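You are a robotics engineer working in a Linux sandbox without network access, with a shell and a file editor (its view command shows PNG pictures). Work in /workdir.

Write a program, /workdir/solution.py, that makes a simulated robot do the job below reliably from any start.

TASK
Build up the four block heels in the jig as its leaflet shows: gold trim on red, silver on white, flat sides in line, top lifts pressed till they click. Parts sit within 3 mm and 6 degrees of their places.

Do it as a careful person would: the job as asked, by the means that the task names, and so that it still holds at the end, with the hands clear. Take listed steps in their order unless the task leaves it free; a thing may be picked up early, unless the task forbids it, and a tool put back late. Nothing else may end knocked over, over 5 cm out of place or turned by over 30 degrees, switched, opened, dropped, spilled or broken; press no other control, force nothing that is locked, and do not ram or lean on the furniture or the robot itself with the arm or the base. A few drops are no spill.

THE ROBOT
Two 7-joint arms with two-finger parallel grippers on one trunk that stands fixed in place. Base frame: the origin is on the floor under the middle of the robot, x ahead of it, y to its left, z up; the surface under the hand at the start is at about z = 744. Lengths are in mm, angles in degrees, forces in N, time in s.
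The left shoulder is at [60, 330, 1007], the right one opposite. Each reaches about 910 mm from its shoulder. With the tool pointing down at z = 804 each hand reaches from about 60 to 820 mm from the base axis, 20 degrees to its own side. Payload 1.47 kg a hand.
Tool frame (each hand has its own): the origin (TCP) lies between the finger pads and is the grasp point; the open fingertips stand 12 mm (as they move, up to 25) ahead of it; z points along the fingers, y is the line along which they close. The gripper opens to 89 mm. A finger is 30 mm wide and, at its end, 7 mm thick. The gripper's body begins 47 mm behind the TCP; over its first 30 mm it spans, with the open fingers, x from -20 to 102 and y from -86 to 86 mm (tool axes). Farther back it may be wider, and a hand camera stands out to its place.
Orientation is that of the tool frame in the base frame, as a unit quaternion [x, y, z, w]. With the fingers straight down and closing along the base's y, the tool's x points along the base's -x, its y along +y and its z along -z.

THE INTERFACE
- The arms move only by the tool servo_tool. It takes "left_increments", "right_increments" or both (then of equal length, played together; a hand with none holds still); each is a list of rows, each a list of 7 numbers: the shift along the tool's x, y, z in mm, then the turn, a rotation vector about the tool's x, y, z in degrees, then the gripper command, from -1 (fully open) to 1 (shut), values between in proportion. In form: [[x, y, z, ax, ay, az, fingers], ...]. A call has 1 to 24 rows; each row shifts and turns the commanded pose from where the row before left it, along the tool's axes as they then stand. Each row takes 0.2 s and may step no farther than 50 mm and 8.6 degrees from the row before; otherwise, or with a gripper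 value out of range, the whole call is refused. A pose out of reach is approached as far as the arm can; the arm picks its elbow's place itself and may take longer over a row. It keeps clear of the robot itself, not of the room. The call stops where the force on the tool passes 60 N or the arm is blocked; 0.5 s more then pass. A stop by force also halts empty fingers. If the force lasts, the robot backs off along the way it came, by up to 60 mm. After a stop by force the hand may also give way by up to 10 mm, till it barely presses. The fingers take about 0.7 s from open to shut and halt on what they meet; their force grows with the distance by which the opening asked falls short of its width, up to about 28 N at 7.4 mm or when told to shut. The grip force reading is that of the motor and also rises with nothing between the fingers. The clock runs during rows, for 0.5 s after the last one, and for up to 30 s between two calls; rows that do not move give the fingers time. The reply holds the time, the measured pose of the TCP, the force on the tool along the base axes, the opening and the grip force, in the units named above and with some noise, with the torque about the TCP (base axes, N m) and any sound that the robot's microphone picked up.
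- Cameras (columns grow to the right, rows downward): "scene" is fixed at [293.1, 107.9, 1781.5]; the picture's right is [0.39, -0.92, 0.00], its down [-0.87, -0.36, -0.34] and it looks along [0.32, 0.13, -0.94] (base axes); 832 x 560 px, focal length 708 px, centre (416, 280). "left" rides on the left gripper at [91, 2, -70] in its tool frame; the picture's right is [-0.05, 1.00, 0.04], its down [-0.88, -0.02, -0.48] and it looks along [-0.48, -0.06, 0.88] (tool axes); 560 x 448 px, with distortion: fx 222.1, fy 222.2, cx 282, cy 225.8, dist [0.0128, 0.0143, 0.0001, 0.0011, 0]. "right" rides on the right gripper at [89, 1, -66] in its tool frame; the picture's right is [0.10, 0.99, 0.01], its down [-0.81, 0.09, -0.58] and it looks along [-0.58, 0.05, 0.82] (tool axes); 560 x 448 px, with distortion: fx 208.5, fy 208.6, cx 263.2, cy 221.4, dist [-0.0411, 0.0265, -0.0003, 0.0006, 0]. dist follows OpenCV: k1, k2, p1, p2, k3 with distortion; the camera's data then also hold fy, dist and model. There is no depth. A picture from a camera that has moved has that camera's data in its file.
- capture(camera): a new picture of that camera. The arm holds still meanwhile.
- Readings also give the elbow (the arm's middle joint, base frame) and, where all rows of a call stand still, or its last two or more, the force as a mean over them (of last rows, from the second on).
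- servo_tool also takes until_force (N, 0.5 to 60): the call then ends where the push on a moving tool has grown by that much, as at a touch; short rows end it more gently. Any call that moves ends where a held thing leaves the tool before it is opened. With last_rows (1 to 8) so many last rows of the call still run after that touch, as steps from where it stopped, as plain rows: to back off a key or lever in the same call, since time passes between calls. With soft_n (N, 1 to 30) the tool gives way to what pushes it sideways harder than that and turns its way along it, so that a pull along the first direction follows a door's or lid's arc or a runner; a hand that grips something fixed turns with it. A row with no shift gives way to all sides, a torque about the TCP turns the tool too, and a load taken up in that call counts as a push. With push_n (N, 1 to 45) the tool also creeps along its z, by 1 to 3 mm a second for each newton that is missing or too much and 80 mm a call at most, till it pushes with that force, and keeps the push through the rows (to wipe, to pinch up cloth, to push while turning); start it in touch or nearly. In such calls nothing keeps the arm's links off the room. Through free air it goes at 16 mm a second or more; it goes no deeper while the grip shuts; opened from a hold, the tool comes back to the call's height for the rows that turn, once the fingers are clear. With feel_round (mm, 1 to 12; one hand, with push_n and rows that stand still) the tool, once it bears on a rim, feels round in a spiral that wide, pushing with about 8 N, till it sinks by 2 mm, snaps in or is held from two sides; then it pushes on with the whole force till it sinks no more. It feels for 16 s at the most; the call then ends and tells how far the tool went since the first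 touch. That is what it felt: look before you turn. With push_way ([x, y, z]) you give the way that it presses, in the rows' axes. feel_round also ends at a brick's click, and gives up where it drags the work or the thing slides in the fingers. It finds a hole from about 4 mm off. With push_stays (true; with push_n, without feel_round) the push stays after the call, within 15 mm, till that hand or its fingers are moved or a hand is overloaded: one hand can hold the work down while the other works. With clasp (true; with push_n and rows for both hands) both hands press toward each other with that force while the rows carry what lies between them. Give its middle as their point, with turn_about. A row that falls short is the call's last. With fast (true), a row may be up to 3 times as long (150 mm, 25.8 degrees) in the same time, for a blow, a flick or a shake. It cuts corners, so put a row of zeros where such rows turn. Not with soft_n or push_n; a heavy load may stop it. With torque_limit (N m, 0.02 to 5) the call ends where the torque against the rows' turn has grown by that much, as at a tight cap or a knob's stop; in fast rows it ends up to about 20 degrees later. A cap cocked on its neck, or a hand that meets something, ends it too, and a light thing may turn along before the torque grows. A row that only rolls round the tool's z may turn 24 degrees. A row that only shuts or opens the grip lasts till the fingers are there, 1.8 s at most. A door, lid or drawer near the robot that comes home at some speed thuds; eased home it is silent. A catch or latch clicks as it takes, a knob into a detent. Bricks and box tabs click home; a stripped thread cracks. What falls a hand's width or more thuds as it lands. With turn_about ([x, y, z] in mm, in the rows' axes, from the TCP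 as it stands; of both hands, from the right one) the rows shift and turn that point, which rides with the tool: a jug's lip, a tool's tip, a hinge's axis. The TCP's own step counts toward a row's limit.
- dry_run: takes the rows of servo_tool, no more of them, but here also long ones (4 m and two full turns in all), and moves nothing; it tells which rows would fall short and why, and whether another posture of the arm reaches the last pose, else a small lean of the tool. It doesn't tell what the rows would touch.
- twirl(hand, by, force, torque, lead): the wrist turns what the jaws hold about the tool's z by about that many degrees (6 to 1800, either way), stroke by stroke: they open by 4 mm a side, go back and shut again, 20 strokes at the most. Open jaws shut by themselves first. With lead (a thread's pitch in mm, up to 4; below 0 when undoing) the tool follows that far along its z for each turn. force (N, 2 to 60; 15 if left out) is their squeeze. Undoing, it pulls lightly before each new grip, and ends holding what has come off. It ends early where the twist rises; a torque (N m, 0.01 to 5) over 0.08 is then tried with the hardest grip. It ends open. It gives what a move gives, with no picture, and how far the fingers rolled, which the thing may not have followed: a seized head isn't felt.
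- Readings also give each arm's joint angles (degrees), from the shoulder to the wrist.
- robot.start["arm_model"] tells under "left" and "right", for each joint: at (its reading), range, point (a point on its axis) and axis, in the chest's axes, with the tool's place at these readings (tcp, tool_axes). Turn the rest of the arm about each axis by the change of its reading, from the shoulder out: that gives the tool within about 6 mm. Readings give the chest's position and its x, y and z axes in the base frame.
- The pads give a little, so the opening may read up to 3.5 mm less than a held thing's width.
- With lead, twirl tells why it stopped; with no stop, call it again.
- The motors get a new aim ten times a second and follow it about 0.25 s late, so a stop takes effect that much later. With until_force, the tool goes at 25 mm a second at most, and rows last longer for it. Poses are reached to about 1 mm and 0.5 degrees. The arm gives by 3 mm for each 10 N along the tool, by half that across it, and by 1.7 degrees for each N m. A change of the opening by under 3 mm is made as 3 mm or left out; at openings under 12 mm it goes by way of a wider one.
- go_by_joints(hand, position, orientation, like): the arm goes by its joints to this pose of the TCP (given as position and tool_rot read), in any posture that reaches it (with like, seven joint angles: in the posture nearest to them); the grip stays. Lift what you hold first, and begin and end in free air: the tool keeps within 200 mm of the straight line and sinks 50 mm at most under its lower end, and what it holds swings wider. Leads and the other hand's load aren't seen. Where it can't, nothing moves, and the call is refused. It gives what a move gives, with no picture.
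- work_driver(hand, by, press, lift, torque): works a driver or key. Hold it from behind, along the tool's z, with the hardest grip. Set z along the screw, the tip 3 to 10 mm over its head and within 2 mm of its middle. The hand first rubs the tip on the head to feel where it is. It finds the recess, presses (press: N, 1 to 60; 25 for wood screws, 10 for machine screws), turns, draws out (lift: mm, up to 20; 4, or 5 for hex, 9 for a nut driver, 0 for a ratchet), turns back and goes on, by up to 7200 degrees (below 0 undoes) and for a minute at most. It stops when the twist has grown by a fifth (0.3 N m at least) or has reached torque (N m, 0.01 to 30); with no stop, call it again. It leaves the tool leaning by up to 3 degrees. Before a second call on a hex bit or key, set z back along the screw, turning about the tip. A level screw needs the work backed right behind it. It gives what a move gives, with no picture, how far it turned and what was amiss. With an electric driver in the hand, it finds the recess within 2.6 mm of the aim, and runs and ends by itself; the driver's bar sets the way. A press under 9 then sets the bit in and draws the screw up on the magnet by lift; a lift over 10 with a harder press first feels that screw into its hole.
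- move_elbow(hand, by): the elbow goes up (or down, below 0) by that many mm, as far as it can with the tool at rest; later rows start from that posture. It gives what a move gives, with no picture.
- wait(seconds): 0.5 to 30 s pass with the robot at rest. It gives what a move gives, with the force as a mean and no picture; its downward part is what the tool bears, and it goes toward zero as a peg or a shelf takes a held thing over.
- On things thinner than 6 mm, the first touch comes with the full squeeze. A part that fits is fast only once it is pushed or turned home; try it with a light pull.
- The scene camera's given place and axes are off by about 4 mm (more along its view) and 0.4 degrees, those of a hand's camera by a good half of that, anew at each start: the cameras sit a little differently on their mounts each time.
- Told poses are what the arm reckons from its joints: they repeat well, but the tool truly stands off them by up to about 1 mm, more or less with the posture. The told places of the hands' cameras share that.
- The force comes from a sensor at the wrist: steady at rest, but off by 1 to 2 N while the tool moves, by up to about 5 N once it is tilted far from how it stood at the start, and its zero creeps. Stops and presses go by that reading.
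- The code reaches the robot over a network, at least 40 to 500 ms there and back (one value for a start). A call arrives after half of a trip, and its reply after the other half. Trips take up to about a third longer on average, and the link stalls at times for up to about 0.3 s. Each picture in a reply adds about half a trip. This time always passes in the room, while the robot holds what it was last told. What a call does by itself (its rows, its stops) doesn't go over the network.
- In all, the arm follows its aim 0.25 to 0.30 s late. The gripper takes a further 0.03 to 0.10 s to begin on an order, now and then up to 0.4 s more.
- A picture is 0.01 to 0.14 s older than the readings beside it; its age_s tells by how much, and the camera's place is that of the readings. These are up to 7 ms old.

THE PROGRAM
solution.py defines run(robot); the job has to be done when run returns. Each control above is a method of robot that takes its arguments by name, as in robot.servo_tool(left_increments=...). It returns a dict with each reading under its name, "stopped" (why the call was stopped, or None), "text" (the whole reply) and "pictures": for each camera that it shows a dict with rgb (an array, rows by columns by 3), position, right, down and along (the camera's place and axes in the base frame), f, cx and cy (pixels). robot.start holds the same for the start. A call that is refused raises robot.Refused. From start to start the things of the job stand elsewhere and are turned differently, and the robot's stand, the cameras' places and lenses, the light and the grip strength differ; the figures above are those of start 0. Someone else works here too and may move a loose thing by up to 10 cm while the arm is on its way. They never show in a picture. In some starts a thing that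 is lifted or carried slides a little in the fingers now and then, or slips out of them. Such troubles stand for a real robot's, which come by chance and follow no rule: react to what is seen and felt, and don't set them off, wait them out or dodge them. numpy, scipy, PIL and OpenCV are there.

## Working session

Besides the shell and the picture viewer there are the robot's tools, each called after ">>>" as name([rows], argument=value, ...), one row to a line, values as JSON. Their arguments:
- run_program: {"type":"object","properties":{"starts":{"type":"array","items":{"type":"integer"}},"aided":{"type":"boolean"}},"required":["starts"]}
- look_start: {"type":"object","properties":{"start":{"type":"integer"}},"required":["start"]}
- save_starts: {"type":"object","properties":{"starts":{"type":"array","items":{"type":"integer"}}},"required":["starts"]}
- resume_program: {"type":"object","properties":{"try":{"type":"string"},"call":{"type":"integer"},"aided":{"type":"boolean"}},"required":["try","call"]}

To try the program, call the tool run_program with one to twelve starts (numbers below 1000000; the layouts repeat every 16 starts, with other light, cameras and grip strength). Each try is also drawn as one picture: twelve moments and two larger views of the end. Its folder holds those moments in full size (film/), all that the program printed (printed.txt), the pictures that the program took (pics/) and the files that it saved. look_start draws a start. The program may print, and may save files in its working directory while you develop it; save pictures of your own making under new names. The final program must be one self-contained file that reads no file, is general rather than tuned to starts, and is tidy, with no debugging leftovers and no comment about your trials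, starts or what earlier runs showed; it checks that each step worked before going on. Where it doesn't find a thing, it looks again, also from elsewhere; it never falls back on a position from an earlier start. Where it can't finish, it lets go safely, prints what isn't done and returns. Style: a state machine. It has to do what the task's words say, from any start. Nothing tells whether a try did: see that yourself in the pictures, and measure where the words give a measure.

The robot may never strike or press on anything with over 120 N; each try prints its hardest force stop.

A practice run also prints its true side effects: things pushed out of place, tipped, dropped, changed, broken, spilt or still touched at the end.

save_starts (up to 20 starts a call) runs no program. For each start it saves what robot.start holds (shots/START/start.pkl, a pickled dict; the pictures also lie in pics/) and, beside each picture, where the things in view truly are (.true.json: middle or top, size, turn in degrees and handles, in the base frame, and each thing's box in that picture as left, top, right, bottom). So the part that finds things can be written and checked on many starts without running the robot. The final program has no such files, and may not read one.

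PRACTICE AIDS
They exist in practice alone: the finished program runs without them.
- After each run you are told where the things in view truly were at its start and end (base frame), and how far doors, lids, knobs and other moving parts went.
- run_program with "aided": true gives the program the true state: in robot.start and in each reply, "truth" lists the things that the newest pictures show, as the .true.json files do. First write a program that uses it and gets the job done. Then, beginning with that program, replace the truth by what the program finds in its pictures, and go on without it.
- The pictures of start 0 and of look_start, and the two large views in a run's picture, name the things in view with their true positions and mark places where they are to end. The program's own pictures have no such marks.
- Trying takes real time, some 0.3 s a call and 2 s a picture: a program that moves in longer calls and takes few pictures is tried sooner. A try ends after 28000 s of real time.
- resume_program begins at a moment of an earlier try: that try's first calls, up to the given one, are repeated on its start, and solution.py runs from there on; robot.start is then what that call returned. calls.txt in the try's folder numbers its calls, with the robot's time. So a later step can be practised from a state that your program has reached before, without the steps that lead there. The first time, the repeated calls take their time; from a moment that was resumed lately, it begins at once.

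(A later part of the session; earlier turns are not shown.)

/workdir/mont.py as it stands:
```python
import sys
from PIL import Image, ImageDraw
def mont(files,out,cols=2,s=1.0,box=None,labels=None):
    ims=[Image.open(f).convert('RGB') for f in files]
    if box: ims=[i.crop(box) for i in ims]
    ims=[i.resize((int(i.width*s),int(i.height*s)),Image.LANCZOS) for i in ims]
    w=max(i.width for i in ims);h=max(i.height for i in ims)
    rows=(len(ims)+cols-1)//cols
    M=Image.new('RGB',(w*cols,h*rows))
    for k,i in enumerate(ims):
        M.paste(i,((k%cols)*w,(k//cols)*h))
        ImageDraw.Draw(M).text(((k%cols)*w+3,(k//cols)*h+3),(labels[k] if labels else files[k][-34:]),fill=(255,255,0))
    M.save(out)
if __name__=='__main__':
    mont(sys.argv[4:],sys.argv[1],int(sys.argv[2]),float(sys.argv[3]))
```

View /workdir/v/m0.png

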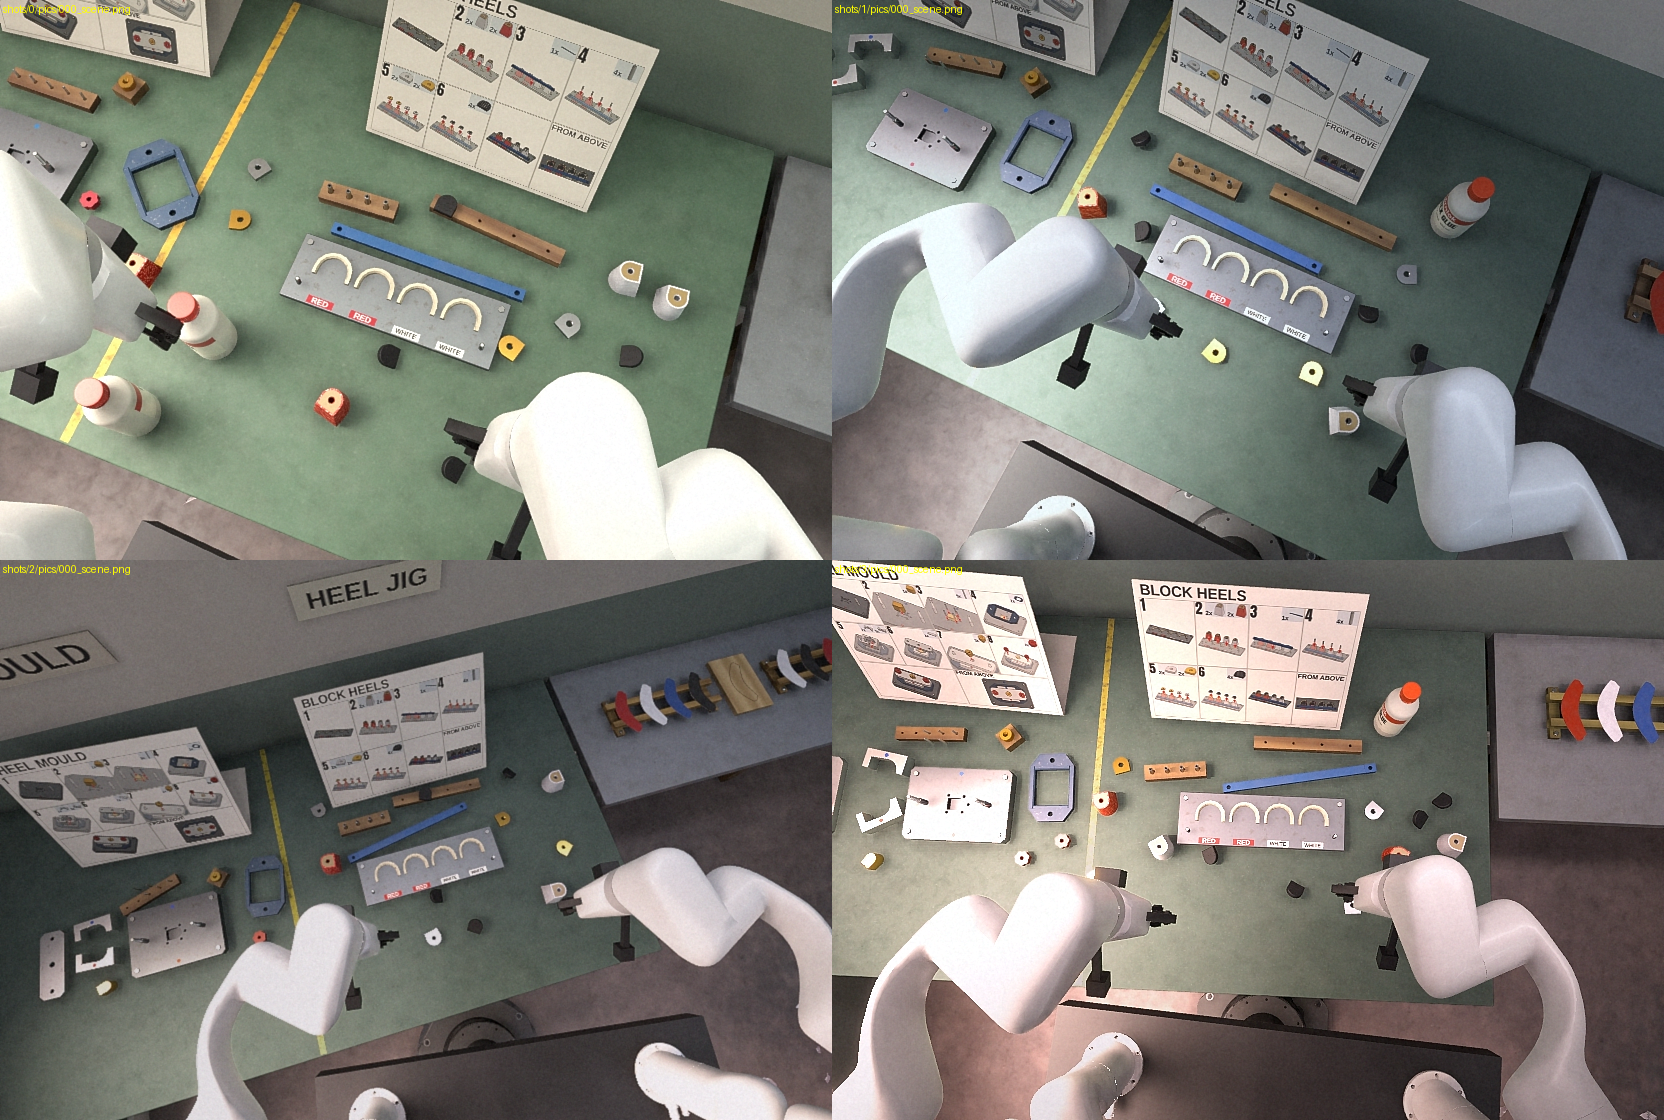

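View /workdir/v/m1.png

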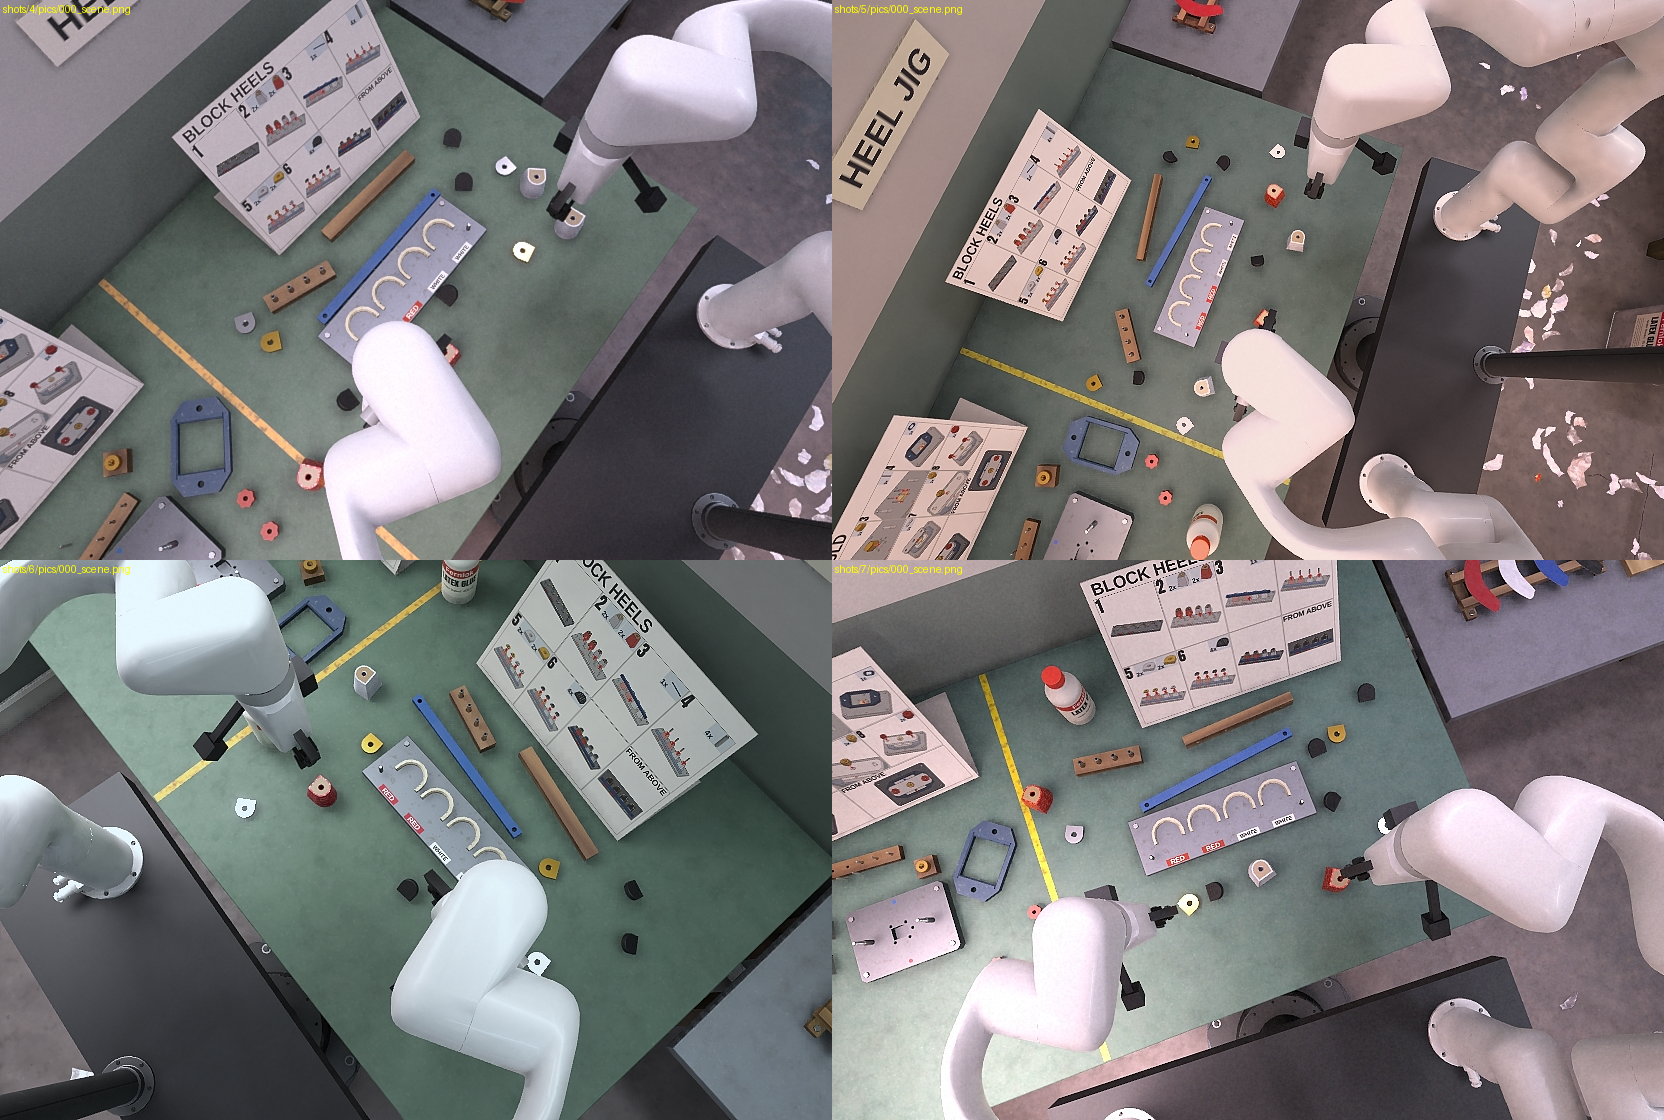

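View /workdir/v/m2.png

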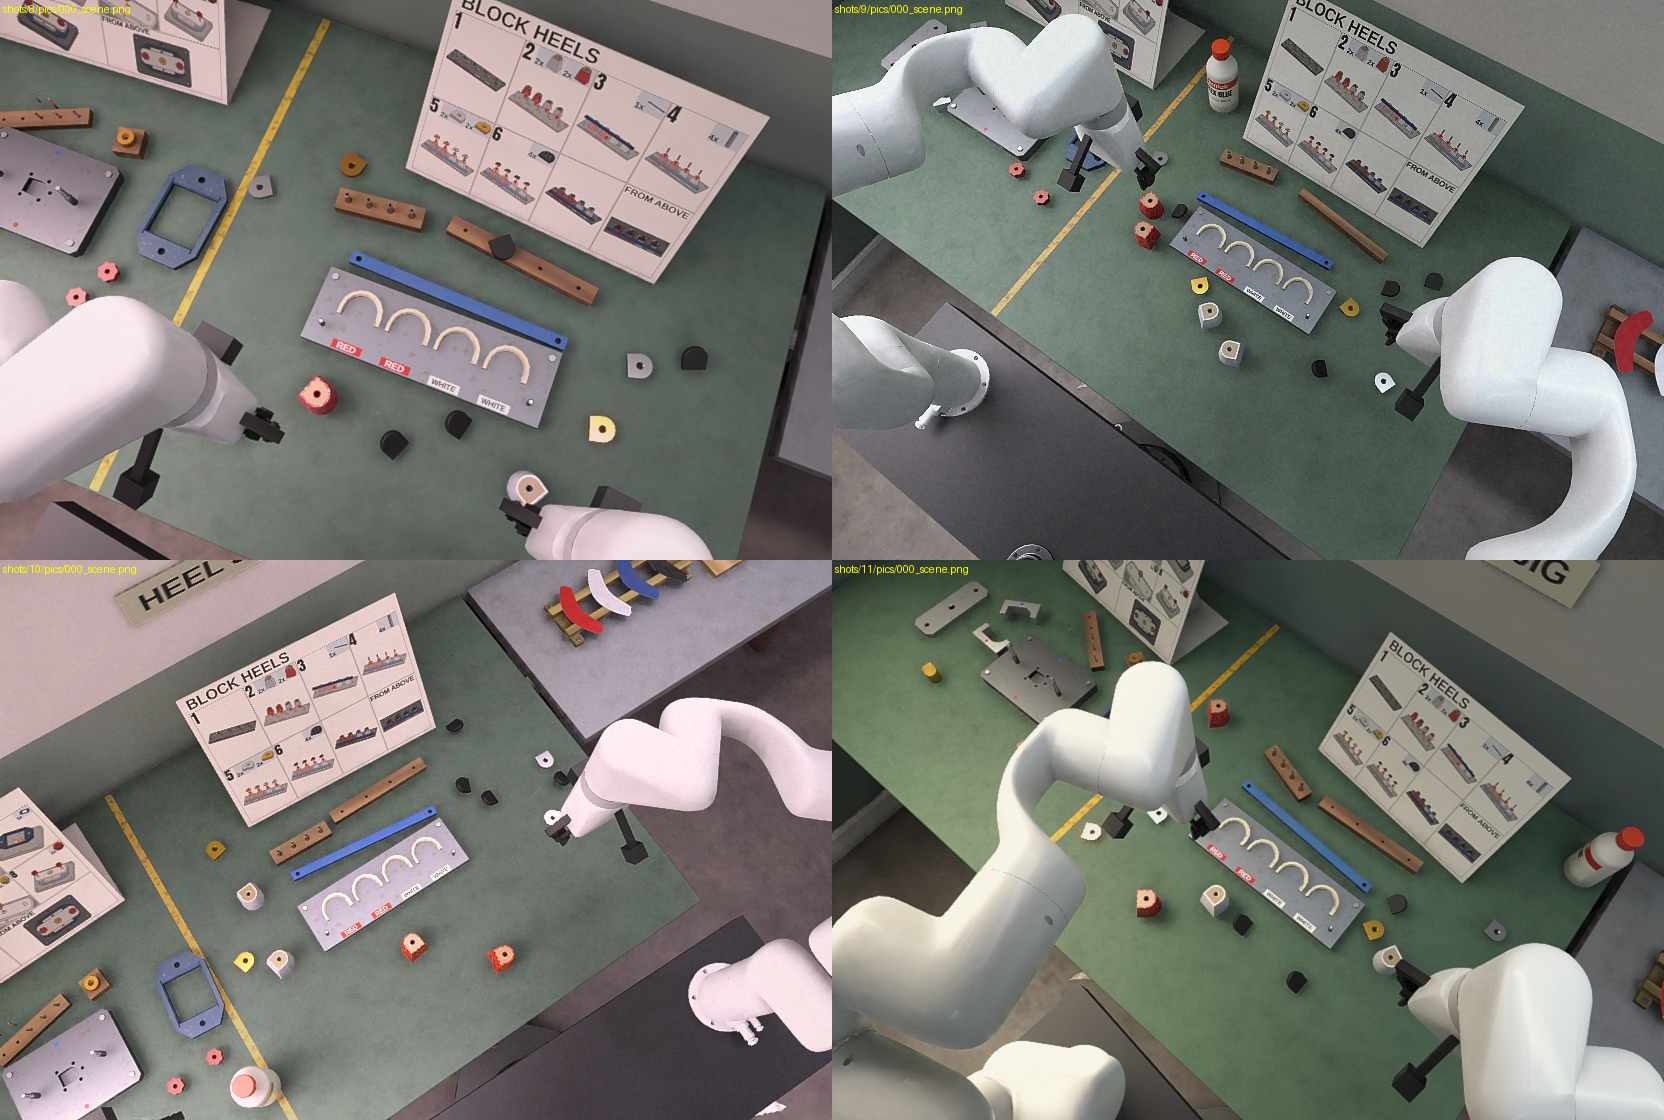

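View /workdir/v/m3.png

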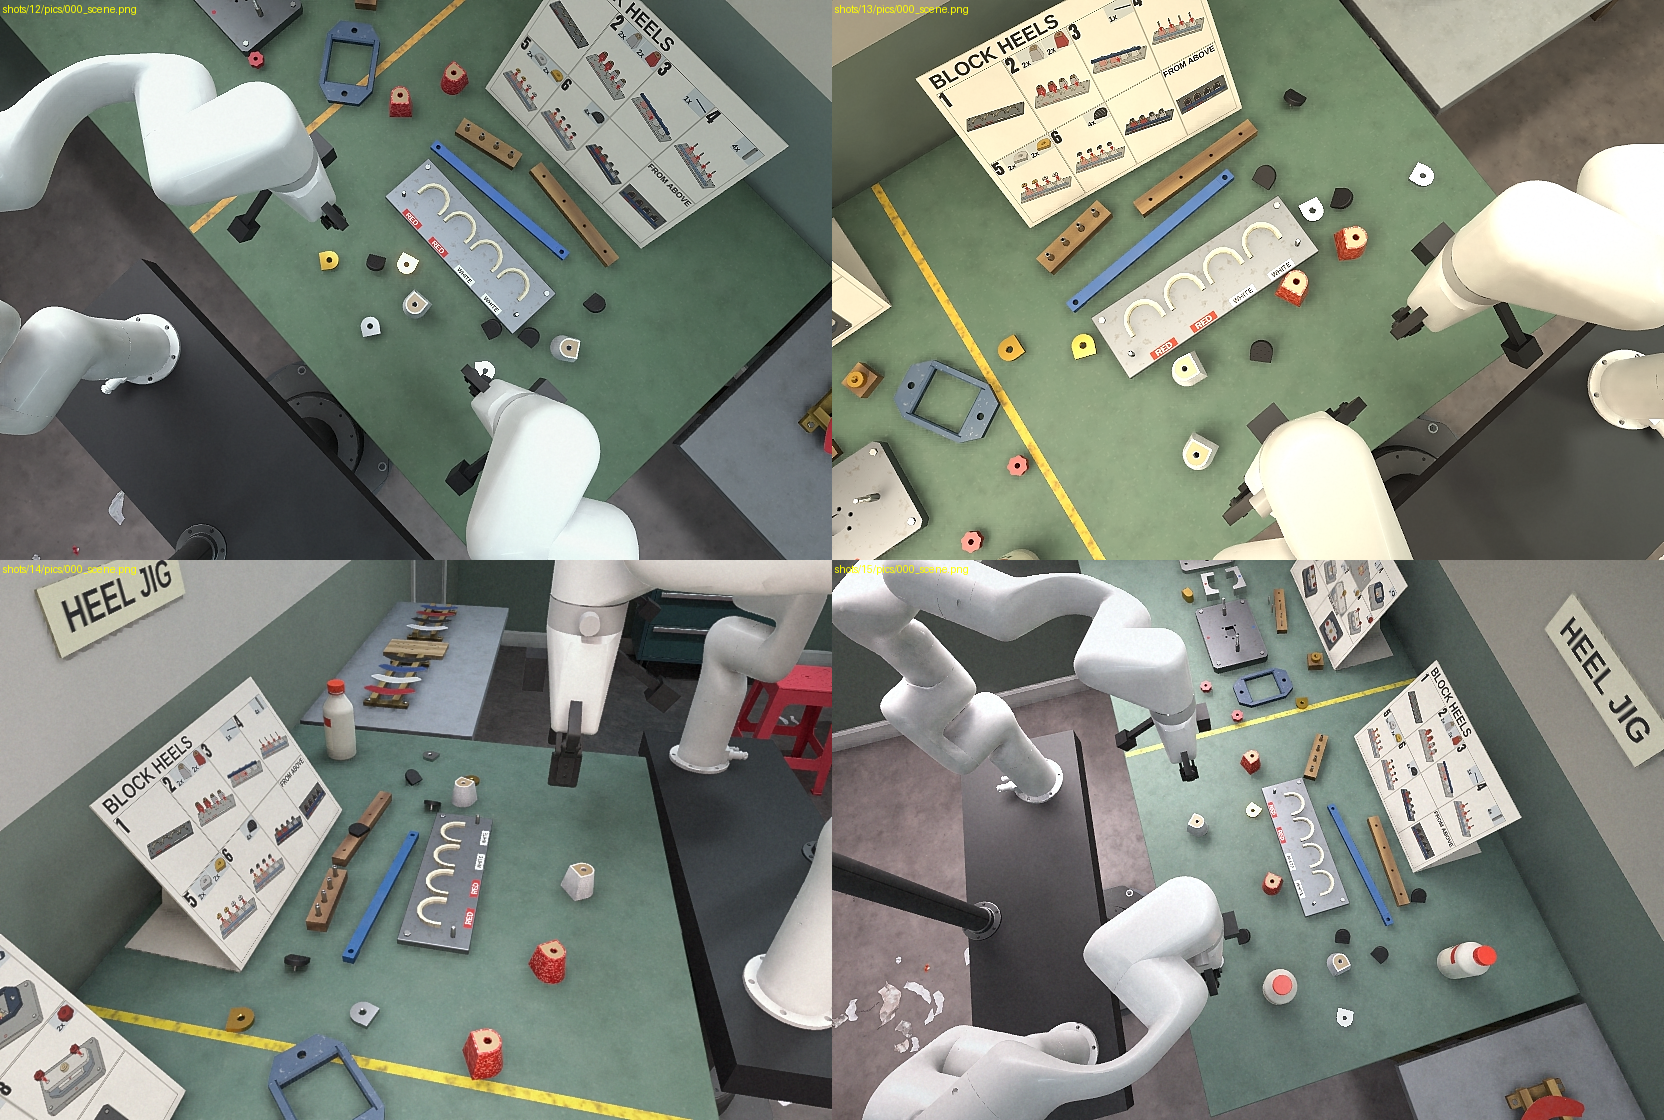

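```bash
cd /workdir; mkdir -p dev; cat > dev/base0.py <<'EOF'
import math, pickle, time
import numpy as np, cv2
from scipy.spatial.transform import Rotation as Rot
np.set_printoptions(precision=2, suppress=True, linewidth=160)
DOWN=np.array([[-1.,0,0],[0,1,0],[0,0,-1]])
def rv(v): return Rot.from_rotvec(np.asarray(v,float),degrees=True).as_matrix()
def down(yaw=0,pitch=0): return rv([0,0,yaw])@DOWN@rv([0,pitch,0])
class Dev:
    def __init__(s,robot):
        s.r=robot; s.last=robot.start; s.g={'left':-1,'right':-1}; s.n=0
    def pose(s,h): return np.array(s.last[h+'_position'],float),Rot.from_quat(s.last[h+'_tool_rot']).as_matrix()
    def rows(s,h,p1,R1,step=45,ang=8):
        p,R=s.pose(h)
        if R1 is None: R1=R
        w=Rot.from_matrix(R.T@R1).as_rotvec(degrees=True); d=np.asarray(p1,float)-p
        n=max(1,math.ceil(np.linalg.norm(d)/step),math.ceil(np.linalg.norm(w)/ang))
        out=[]
        for k in range(n):
            out.append([*map(float,R.T@d/n),*map(float,w/n),s.g[h]]); R=R@rv(w/n)
        return out
    def move(s,h,p1,R1=None,step=45,ang=8,**kw):
        rows=s.rows(h,p1,R1,step,ang)
        for k in range(0,len(rows),24):
            s.last=s.r.servo_tool(**{h+'_increments':rows[k:k+24]},**kw)
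            if s.last['stopped']: print('STOP',s.last['stopped']);break
        p,R=s.pose(h)
        print('move',h,np.array(p1),'err',p-p1,(Rot.from_matrix(R1.T@R).as_rotvec(degrees=True) if R1 is not None else ''),'t',s.last['time'],'F',s.last[h+'_force'],s.last[h+'_joint angles'],list(s.last.get('pictures',{})))
        return s.last
    def grip(s,h,g,n=1):
        s.g[h]=g; s.last=s.r.servo_tool(**{h+'_increments':[[0,0,0,0,0,0,g]]*n})
        print('grip',h,g,s.last[h+'_finger_gap'],s.last[h+'_gripper_force'],s.last['time'],s.last[h+'_position'],s.last[h+'_force'])
    def cap(s,c,tag=''):
        o=s.r.capture(camera=c); s.n+=1
        pickle.dump(o,open(f'cap{s.n:03d}_{c}_{tag}.pkl','wb')); return o
EOF
cat dev/base0.py - > solution.py <<'EOF'
def run(robot):
    import os
    print(os.getcwd())
    d=Dev(robot); h='left'
    t=time.time()
    o=d.move(h,[480,400,950],down()); print(o['text']); print(o.keys())
    o=d.cap(h,'a'); print(o['text']); print(o.keys()); print(o.get('truth'))
    d.move(h,[600,260,930],down(0,-20)); d.cap(h,'leaf0')
    d.move(h,[600,300,860],down()); d.cap(h,'jig')
    d.move(h,[600,370,810],down()); d.cap(h,'jig2')
    d.move(h,[740,385,830],down()); d.cap(h,'tubes')
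    d.move(h,[630,546,800],down()); d.cap(h,'gold')
    d.move(h,[520,243,850],down())
    d.move(h,[520,243,810],down()); d.cap(h,'lift')
    d.move(h,[430,283,830],down()); d.cap(h,'heel')
    d.move(h,[560,250,900],down(60)); 
    d.move(h,[640,250,900],down(120)); 
    d.move(h,[660,250,900],down(180)); d.cap(h,'back')
    d.move(h,[760,250,850],down(180,60)); d.cap(h,'leaf1')
    d.move(h,[800,320,830],down(180,70)); d.cap(h,'leaf2')
    d.move(h,[800,150,830],down(180,70)); d.cap(h,'leaf3')
    d.cap('scene')
    print(robot.dry_run(left_increments=[[0,0,100,0,0,0,-1],[0,0,200,0,0,0,-1]])['text'])
    print(time.time()-t)
EOF
```

```text
(no output)
```

>>> run_program(starts=[0], aided=true)

```text
start 0: the program ran to its end; ended at 27 s after 29 calls; force stops 0; side effects: none; picture: runs/003_start0/film.png
truly, at the start (base frame, mm): keeper bar middle [670.0, 244.0, 751.0], turned 92.0 degrees; red block heel middle [482.0, 646.0, 766.0], turned -3.0 degrees; steel heel tube middle [717.0, 430.0, 766.0], turned 80.0 degrees; gold trim plate middle [592.0, 78.0, 748.0], turned -15.0 degrees; red block heel middle [411.0, 283.0, 766.0], turned -102.0 degrees; steel heel tube middle [720.0, 399.0, 766.0], turned 63.0 degrees; gold trim plate middle [621.0, 546.0, 748.0], turned -161.0 degrees; white block heel middle [747.0, -124.0, 766.0], turned 95.0 degrees; steel heel tube middle [723.0, 368.0, 766.0], turned 82.0 degrees; silver trim plate middle [715.0, 563.0, 748.0], turned -31.0 degrees; white block heel middle [761.0, -49.0, 766.0], turned 6.0 degrees; steel heel tube middle [725.0, 337.0, 766.0], turned -107.0 degrees; silver trim plate middle [660.0, 7.0, 748.0], turned -119.0 degrees; top lift middle [766.0, 250.0,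 760.0], turned -93.0 degrees; top lift middle [507.0, 243.0, 753.0], turned 8.0 degrees; top lift middle [394.0, 94.0, 753.0], turned -7.0 degrees
truly, at the end (base frame, mm): keeper bar middle [670.0, 244.0, 751.0], turned 92.0 degrees; red block heel middle [482.0, 646.0, 766.0], turned -3.0 degrees; steel heel tube middle [717.0, 430.0, 766.0], turned 80.0 degrees; gold trim plate middle [592.0, 78.0, 748.0], turned -15.0 degrees; red block heel middle [411.0, 283.0, 766.0], turned -102.0 degrees; steel heel tube middle [720.0, 399.0, 766.0], turned 63.0 degrees; gold trim plate middle [621.0, 546.0, 748.0], turned -161.0 degrees; white block heel middle [747.0, -124.0, 766.0], turned 95.0 degrees; steel heel tube middle [723.0, 368.0, 766.0], turned 82.0 degrees; silver trim plate middle [715.0, 563.0, 748.0], turned -31.0 degrees; white block heel middle [761.0, -49.0, 766.0], turned 6.0 degrees; steel heel tube middle [725.0, 337.0, 766.0], turned -107.0 degrees; silver trim plate middle [660.0, 7.0, 748.0], turned -119.0 degrees; top lift middle [766.0, 250.0, 760.0], turned -93.0 degrees; top lift middle [507.0, 243.0, 753.0], turned 8.0 degrees; top lift middle [647.0, -98.0, 753.0], turned -170.0 degrees
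e': 'top lift', 'centre': [507.0, 243.0, 753.0], 'size': [33.0, 33.0, 19.0], 'yaw': 8.0, 'tilt': 36, 'foot_top_z': [735.0, 770.0]}, {'name': 'top lift', 'centre': [394.0, 94.0, 753.0], 'size': [33.0, 33.0, 19.0], 'yaw': -7.0, 'tilt': 36, 'foot_top_z': [735.0, 770.0]}]
move left [600 260 930] err [-1.2  1.8  0.2] [ 0.02 -0.04  0.11] t 4.5 F [-0.1, 0.0, 0.0] [-98.4, -17.3, 104.0, 124.3, 25.3, 33.4, 170.0] []
move left [600 300 860] err [ 1.2 -2.1  0.5] [0.11 0.11 0.  ] t 6.7 F [-0.1, 0.2, -0.1] [-126.0, -35.3, 120.7, 106.7, 35.6, 59.0, 159.7] []
move left [600 370 810] err [-0.2  0.2 -1. ] [-0.11  0.   -0.11] t 7.9 F [-0.1, -0.1, -0.2] [-136.6, -39.6, 125.6, 108.7, 40.2, 53.2, 149.5] []
move left [740 385 830] err [-0.4  0.4  0.4] [-0.34  0.   -0.23] t 9.7 F [-0.1, -0.1, -0.5] [-160.1, -61.0, 132.5, 60.9, 42.0, 73.6, 158.0] []
move left [630 546 800] err [ 2.   0.1 -1.1] [ 0.23 -0.34  0.46] t 12.4 F [-0.1, -0.1, 0.0] [-162.0, -52.8, 127.0, 89.0, 46.6, 62.1, 132.6] []
move left [520 243 850] err [0.5 0.  0.6] [ 0.11  0.   -0.23] t 14.8 F [-0.2, 0.2, -0.2] [-99.5, -29.4, 105.9, 124.6, 36.5, 52.7, 164.6] []
move left [520 243 810] err [ 0.1 -0.3  0.4] [0.23 0.23 0.11] t 16.5 F [-0.1, -0.1, -0.1] [-105.2, -33.4, 113.1, 125.5, 42.5, 48.9, 160.5] []
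move left [430 283 830] err [-1.   0.3 -0.5] [-0.11  0.    0.11] t 17.9 F [-0.1, 0.1, 0.0] [-73.3, -27.5, 81.9, 145.4, 39.2, 46.1, 157.9] []
move left [560 250 900] err [-48.1  12.6 -25.5] [-0.26 -0.02 22.55] t 21.4 F [-0.2, 0.0, -0.2] [-106.8, -106.9, 63.0, 120.4, 91.7, 121.4, 174.7] []
move left [640 250 900] err [-128.3   12.5  -25.6] [-0.13 -0.22 82.55] t 22.2 F [-0.1, -0.1, -0.3] [-106.7, -106.9, 63.0, 120.5, 91.8, 121.4, 174.7] []
move left [660 250 900] err [-148.3   12.5  -25.6] [ -0.    -0.3  142.55] t 23.1 F [0.0, -0.1, -0.2] [-106.7, -106.9, 63.0, 120.5, 91.8, 121.4, 174.7] []
move left [760 250 850] err [-247.6   13.    24.4] [-72.54 -24.52 125.64] t 24.1 F [0.0, -0.1, -0.1] [-106.9, -106.6, 63.1, 120.6, 92.1, 121.3, 175.1] []
move left [800 320 830] err [-287.6  -57.    44.4] [-83.85 -28.43 119.75] t 25.1 F [0.0, -0.2, -0.2] [-106.9, -106.6, 63.1, 120.6, 92.1, 121.3, 175.0] []
move left [800 150 830] err [-287.6  113.    44.4] [-83.85 -28.43 119.75] t 26.2 F [0.1, -0.1, -0.1] [-106.9, -106.6, 63.1, 120.6, 92.1, 121.3, 175.0] []
left hand would fall short: row 1, 2 (row 1: the arm would meet the other arm; short by 96.0 mm and 0.0 degrees; another posture of the arm reaches the last pose)
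20.37247347831726
```

```bash
cd /workdir; ls runs/003_start0 runs/003_start0/pics; head -c 3500 runs/003_start0/printed.txt; cat runs/003_start0/calls.txt | head -8 | cut -c1-300; python3 mont.py v/a.png 3 1 $(ls runs/003_start0/pics/*left.png | head -9)
```

```text
runs/003_start0:
calls.txt
cap001_left_a.pkl
cap002_left_leaf0.pkl
cap003_left_jig.pkl
cap004_left_jig2.pkl
cap005_left_tubes.pkl
cap006_left_gold.pkl
cap007_left_lift.pkl
cap008_left_heel.pkl
cap009_left_back.pkl
cap010_left_leaf1.pkl
cap011_left_leaf2.pkl
cap012_left_leaf3.pkl
cap013_scene_.pkl
film
film.png
pics
printed.txt
solution.py

runs/003_start0/pics:
000_left.json
000_left.png
000_right.json
000_right.png
000_scene.json
000_scene.png
002_left.json
002_left.png
004_left.json
004_left.png
007_left.json
007_left.png
009_left.json
009_left.png
011_left.json
011_left.png
014_left.json
014_left.png
017_left.json
017_left.png
020_left.json
020_left.png
025_left.json
025_left.png
027_left.json
027_left.png
029_left.json
029_left.png
031_left.json
031_left.png
032_scene.json
032_scene.png
/workdir/runs/003_start0
move left [480 400 950] err [ 0.4 -1.1  0. ] [0.   0.11 0.  ] t 1.8 F [0.0, -0.1, 0.0] [-65.4, -12.1, 53.3, 127.4, 11.1, 60.5, 161.8] []
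time: 1.8
left_position: [480.4, 398.9, 950.0]
left_tool_rot: [0.0, 1.0, 0.0, -0.001]
left_force: [0.0, -0.1, 0.0]
left_wrist_torque: [0.02, -0.01, 0.01]
left_finger_gap: 88.8
left_gripper_force: 0.1
left_joint angles: [-65.4, -12.1, 53.3, 127.4, 11.1, 60.5, 161.8]
left_elbow: [86.1, 284.9, 1299.8]
right_position: [390.2, 31.0, 1070.5]
right_tool_rot: [-0.001, 1.0, 0.0, 0.0]
right_force: [0.1, 0.3, -0.1]
right_wrist_torque: [-0.04, 0.01, 0.0]
right_finger_gap: 88.8
right_gripper_force: 0.1
right_joint angles: [43.4, 2.0, 4.3, 97.6, -0.2, 80.4, -132.4]
right_elbow: [103.2, -284.0, 1298.1]
left joints allow a turn about the tool's z of: [340.0, -50.0]
chest position: [0.0, 0.0, 1007.1]
chest axes: [[1.0, -0.0001, 0.0], [0.0001, 1.0, 0.0], [0.0, 0.0, 1.0]]
dict_keys(['stopped', 'text', 'time', 'left_position', 'left_tool_rot', 'left_force', 'left_wrist_torque', 'left_finger_gap', 'left_gripper_force', 'left_joint angles', 'left_elbow', 'right_position', 'right_tool_rot', 'right_force', 'right_wrist_torque', 'right_finger_gap', 'right_gripper_force', 'right_joint angles', 'right_elbow', "left joints allow a turn about the tool's z of", 'chest position', 'chest axes', 'truth', 'pictures'])
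taken
dict_keys(['stopped', 'text', 'taken', 'truth', 'pictures'])
[{'name': 'keeper bar', 'centre': [670.0, 244.0, 751.0], 'size': [319.0, 17.0, 13.0], 'yaw': 92.0, 'tilt': 0, 'foot_top_z': [744.0, 757.0]}, {'name': 'red block heel', 'centre': [482.0, 646.0, 766.0], 'size': [45.0, 46.0, 44.0], 'yaw': -3.0, 'tilt': 0, 'foot_top_z': [744.0, 788.0]}, {'name': 'steel heel tube', 'centre': [717.0, 430.0, 766.0], 'size': [8.0, 7.0, 35.0], 'yaw': 80.0, 'tilt': 0, 'foot_top_z': [749.0, 784.0]}, {'name': 'gold trim plate', 'centre': [592.0, 78.0, 748.0], 'size': [33.0, 33.0, 8.0], 'yaw': -15.0, 'tilt': 0, 'foot_top_z': [744.0, 752.0]}, {'name': 'red block heel', 'centre': [411.0, 283.0, 766.0], 'size': [45.0, 46.0, 44.0], 'yaw': -102.0, 'tilt': 0, 'foot_top_z': [744.0, 788.0]}, {'name': 'steel heel tube', 'centre': [720.0, 399.0, 766.0], 'size': [8.0, 7.0, 35.0], 'yaw': 63.0, 'tilt': 0, 'foot_top_z': [749.0, 784.0]}, {'name': 'gold trim plate', 'centre': [621.0, 546.0, 748.0], 'size': [33.0, 33.0, 8.0], 'yaw': -161.0, 'tilt': 0, 'foot_top_z': [744.0, 752.0]}, {'name': 'white block heel', 'centre': [747.0, -124.0, 766.0], 'size': [45.0, 46.0, 44.0], 'yaw': 95.0, 'tilt': 0, 'foot_top_z': [744.0, 788.0]}, {'name': 'steel heel tube', 'centre': [723.0, 368.0, 766.0], 'size': [8.0, 7.0, 35.0], 'yaw': 82.0, 'tilt': 0, 'foot_top_z': [749.0, 784.0]}, {'name': 'silver trim plate', 'centre': [715.0, 563.0, 748.0], 'size': [33.0, 33.0, 8.0], 'yaw': -31.0, 'tilt': 0, 'foot_top_z': [744.0, 752.0]}, {'name': 'white block heel', 'centre': [761.0, -49.0, 766.0], 'size': [45.0, 46.0, 44.0], 'yaw': 6.0, 'tilt': 0, 'foot_top_z': [744.0, 788.0]}, {'name': 'steel heel tube', 'centre': [725.0, 337.0, 766.0], 'size': [8.0, 7.0, 35.0], 'yaw': -107.0, 'tilt': 0, 'foot_top_z': [749.0, 784.0]}, {'name': 'silver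 trim plate', 'centre': [660.0, 7.0, 748.0], 'size': [33.0, 33.0, 8.0], 'yaw': -119.0, 'tilt': 0, 'foot_top_z': [744.0, 752.0]}, {'name': 'top lift', 'centre': [766.0, 250.0, 760.0], 'size': [33.0, 33.0, 19.0], 'yaw': -93.0, 'tilt': 0, 'foot_top_z': [750.0, 770.0]}, {'name': 'top lift', 'centre': [507.0, 243.0, 753.0], 'size':1 1.8 s servo_tool
2 1.9 s capture
3 4.5 s servo_tool
4 4.6 s capture
5 6.7 s servo_tool
6 6.8 s capture
7 7.9 s servo_tool
8 8.0 s capture
```

View /workdir/v/a.png

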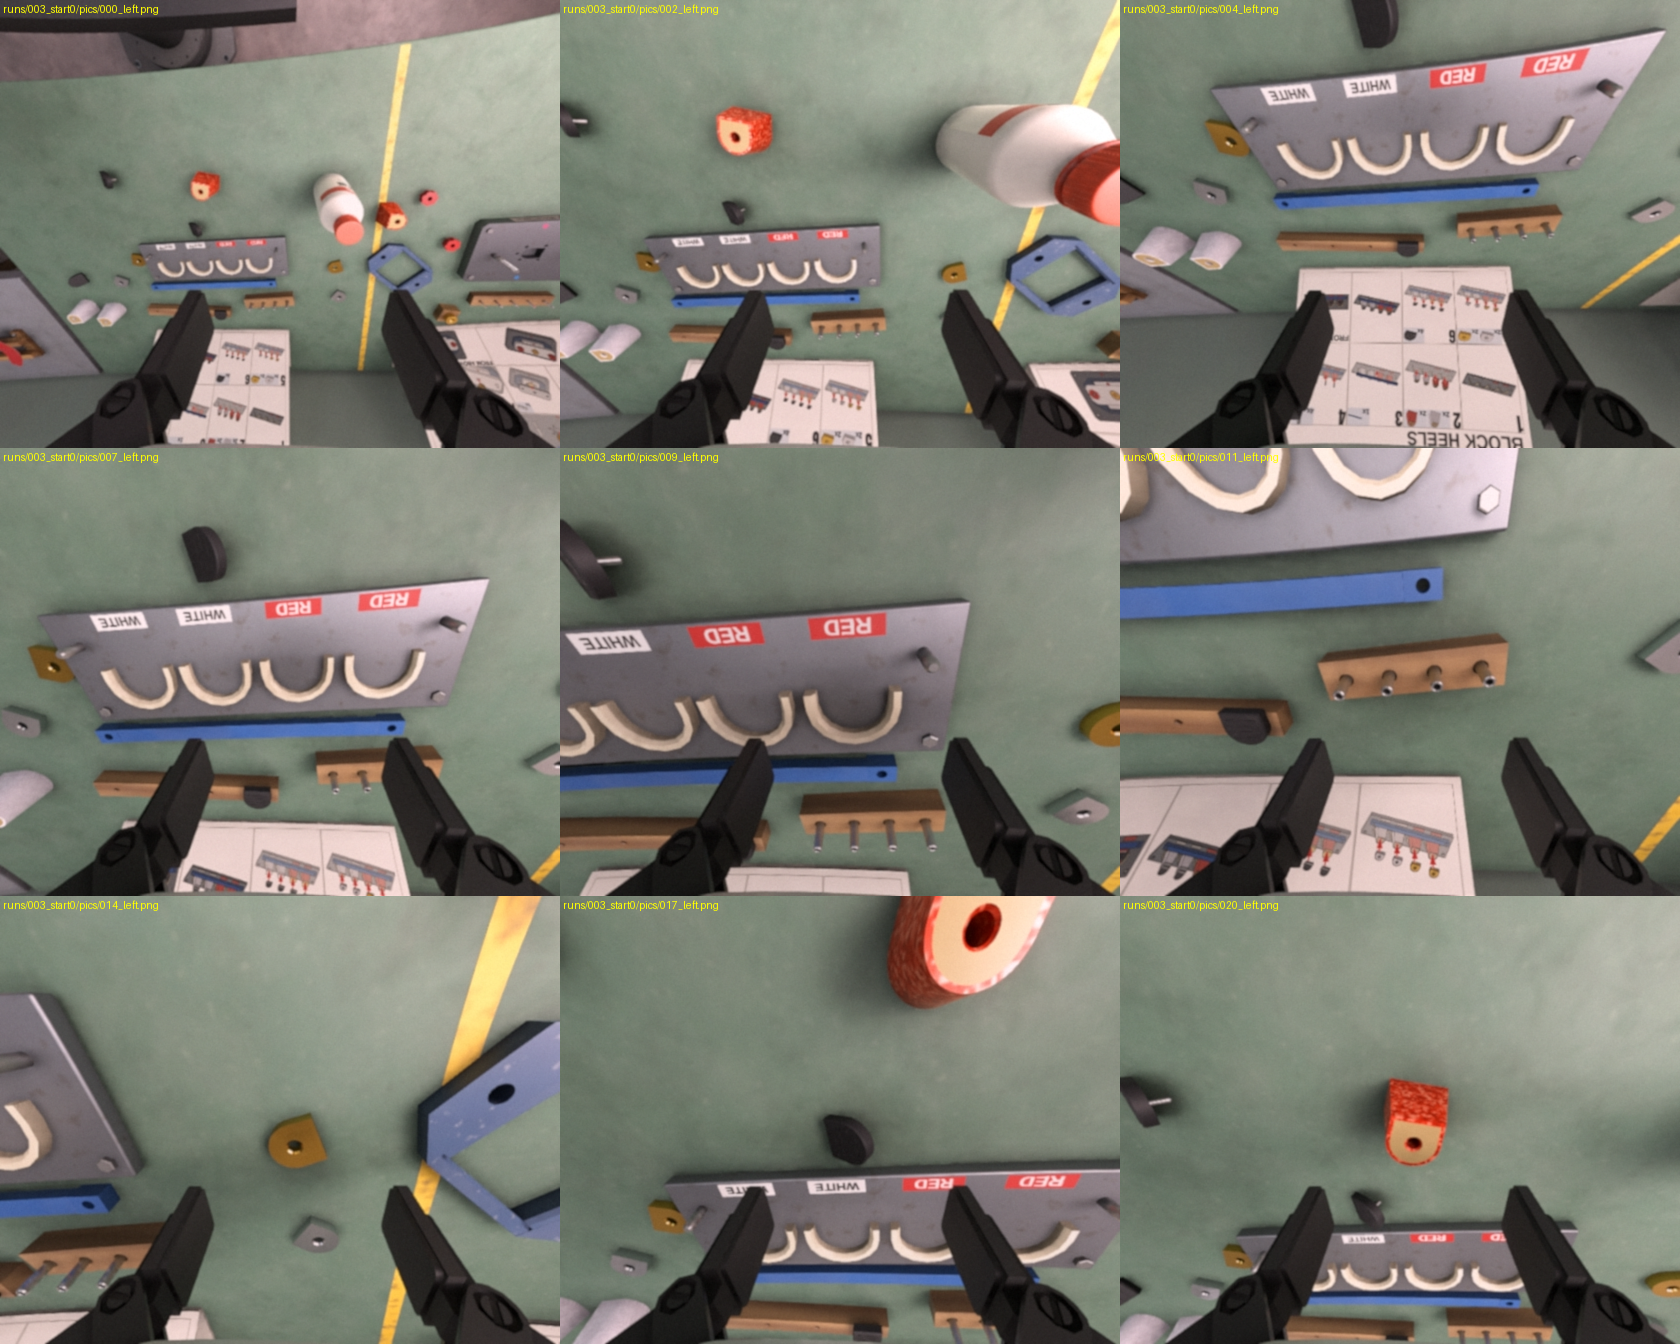

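>>> save_starts(starts=[16,17,18,19,20,21,22,23,24,25,26,27,28,29,30,31,32,33,34,35])

```text
shots/16: start.pkl, pics/000_scene.true.json, pics/000_right.true.json, pics/000_left.true.json
shots/17: start.pkl, pics/000_scene.true.json, pics/000_right.true.json, pics/000_left.true.json
shots/18: start.pkl, pics/000_scene.true.json, pics/000_right.true.json, pics/000_left.true.json
shots/19: start.pkl, pics/000_scene.true.json, pics/000_right.true.json, pics/000_left.true.json
shots/20: start.pkl, pics/000_scene.true.json, pics/000_right.true.json, pics/000_left.true.json
shots/21: start.pkl, pics/000_scene.true.json, pics/000_right.true.json, pics/000_left.true.json
shots/22: start.pkl, pics/000_scene.true.json, pics/000_right.true.json, pics/000_left.true.json
shots/23: start.pkl, pics/000_scene.true.json, pics/000_right.true.json, pics/000_left.true.json
shots/24: start.pkl, pics/000_scene.true.json, pics/000_right.true.json, pics/000_left.true.json
shots/25: start.pkl, pics/000_scene.true.json, pics/000_right.true.json, pics/000_left.true.json
shots/26: start.pkl, pics/000_scene.true.json, pics/000_right.true.json, pics/000_left.true.json
shots/27: start.pkl, pics/000_scene.true.json, pics/000_right.true.json, pics/000_left.true.json
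shots/28: start.pkl, pics/000_scene.true.json, pics/000_right.true.json, pics/000_left.true.json
shots/29: start.pkl, pics/000_scene.true.json, pics/000_right.true.json, pics/000_left.true.json
shots/30: start.pkl, pics/000_scene.true.json, pics/000_right.true.json, pics/000_left.true.json
shots/31: start.pkl, pics/000_scene.true.json, pics/000_right.true.json, pics/000_left.true.json
shots/32: start.pkl, pics/000_scene.true.json, pics/000_right.true.json, pics/000_left.true.json
shots/33: start.pkl, pics/000_scene.true.json, pics/000_right.true.json, pics/000_left.true.json
shots/34: start.pkl, pics/000_scene.true.json, pics/000_right.true.json, pics/000_left.true.json
shots/35: start.pkl, pics/000_scene.true.json, pics/000_right.true.json, pics/000_left.true.json
```

>>> save_starts(starts=[36,37,38,39,40,41,42,43,44,45,46,47,48,49,50,51,52,53,54,55])

```text
shots/36: start.pkl, pics/000_scene.true.json, pics/000_right.true.json, pics/000_left.true.json
shots/37: start.pkl, pics/000_scene.true.json, pics/000_right.true.json, pics/000_left.true.json
shots/38: start.pkl, pics/000_scene.true.json, pics/000_right.true.json, pics/000_left.true.json
shots/39: start.pkl, pics/000_scene.true.json, pics/000_right.true.json, pics/000_left.true.json
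shots/40: start.pkl, pics/000_scene.true.json, pics/000_right.true.json, pics/000_left.true.json
shots/41: start.pkl, pics/000_scene.true.json, pics/000_right.true.json, pics/000_left.true.json
shots/42: start.pkl, pics/000_scene.true.json, pics/000_right.true.json, pics/000_left.true.json
shots/43: start.pkl, pics/000_scene.true.json, pics/000_right.true.json, pics/000_left.true.json
shots/44: start.pkl, pics/000_scene.true.json, pics/000_right.true.json, pics/000_left.true.json
shots/45: start.pkl, pics/000_scene.true.json, pics/000_right.true.json, pics/000_left.true.json
shots/46: start.pkl, pics/000_scene.true.json, pics/000_right.true.json, pics/000_left.true.json
shots/47: start.pkl, pics/000_scene.true.json, pics/000_right.true.json, pics/000_left.true.json
shots/48: start.pkl, pics/000_scene.true.json, pics/000_right.true.json, pics/000_left.true.json
shots/49: start.pkl, pics/000_scene.true.json, pics/000_right.true.json, pics/000_left.true.json
shots/50: start.pkl, pics/000_scene.true.json, pics/000_right.true.json, pics/000_left.true.json
shots/51: start.pkl, pics/000_scene.true.json, pics/000_right.true.json, pics/000_left.true.json
shots/52: start.pkl, pics/000_scene.true.json, pics/000_right.true.json, pics/000_left.true.json
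shots/53: start.pkl, pics/000_scene.true.json, pics/000_right.true.json, pics/000_left.true.json
shots/54: start.pkl, pics/000_scene.true.json, pics/000_right.true.json, pics/000_left.true.json
shots/55: start.pkl, pics/000_scene.true.json, pics/000_right.true.json, pics/000_left.true.json
```

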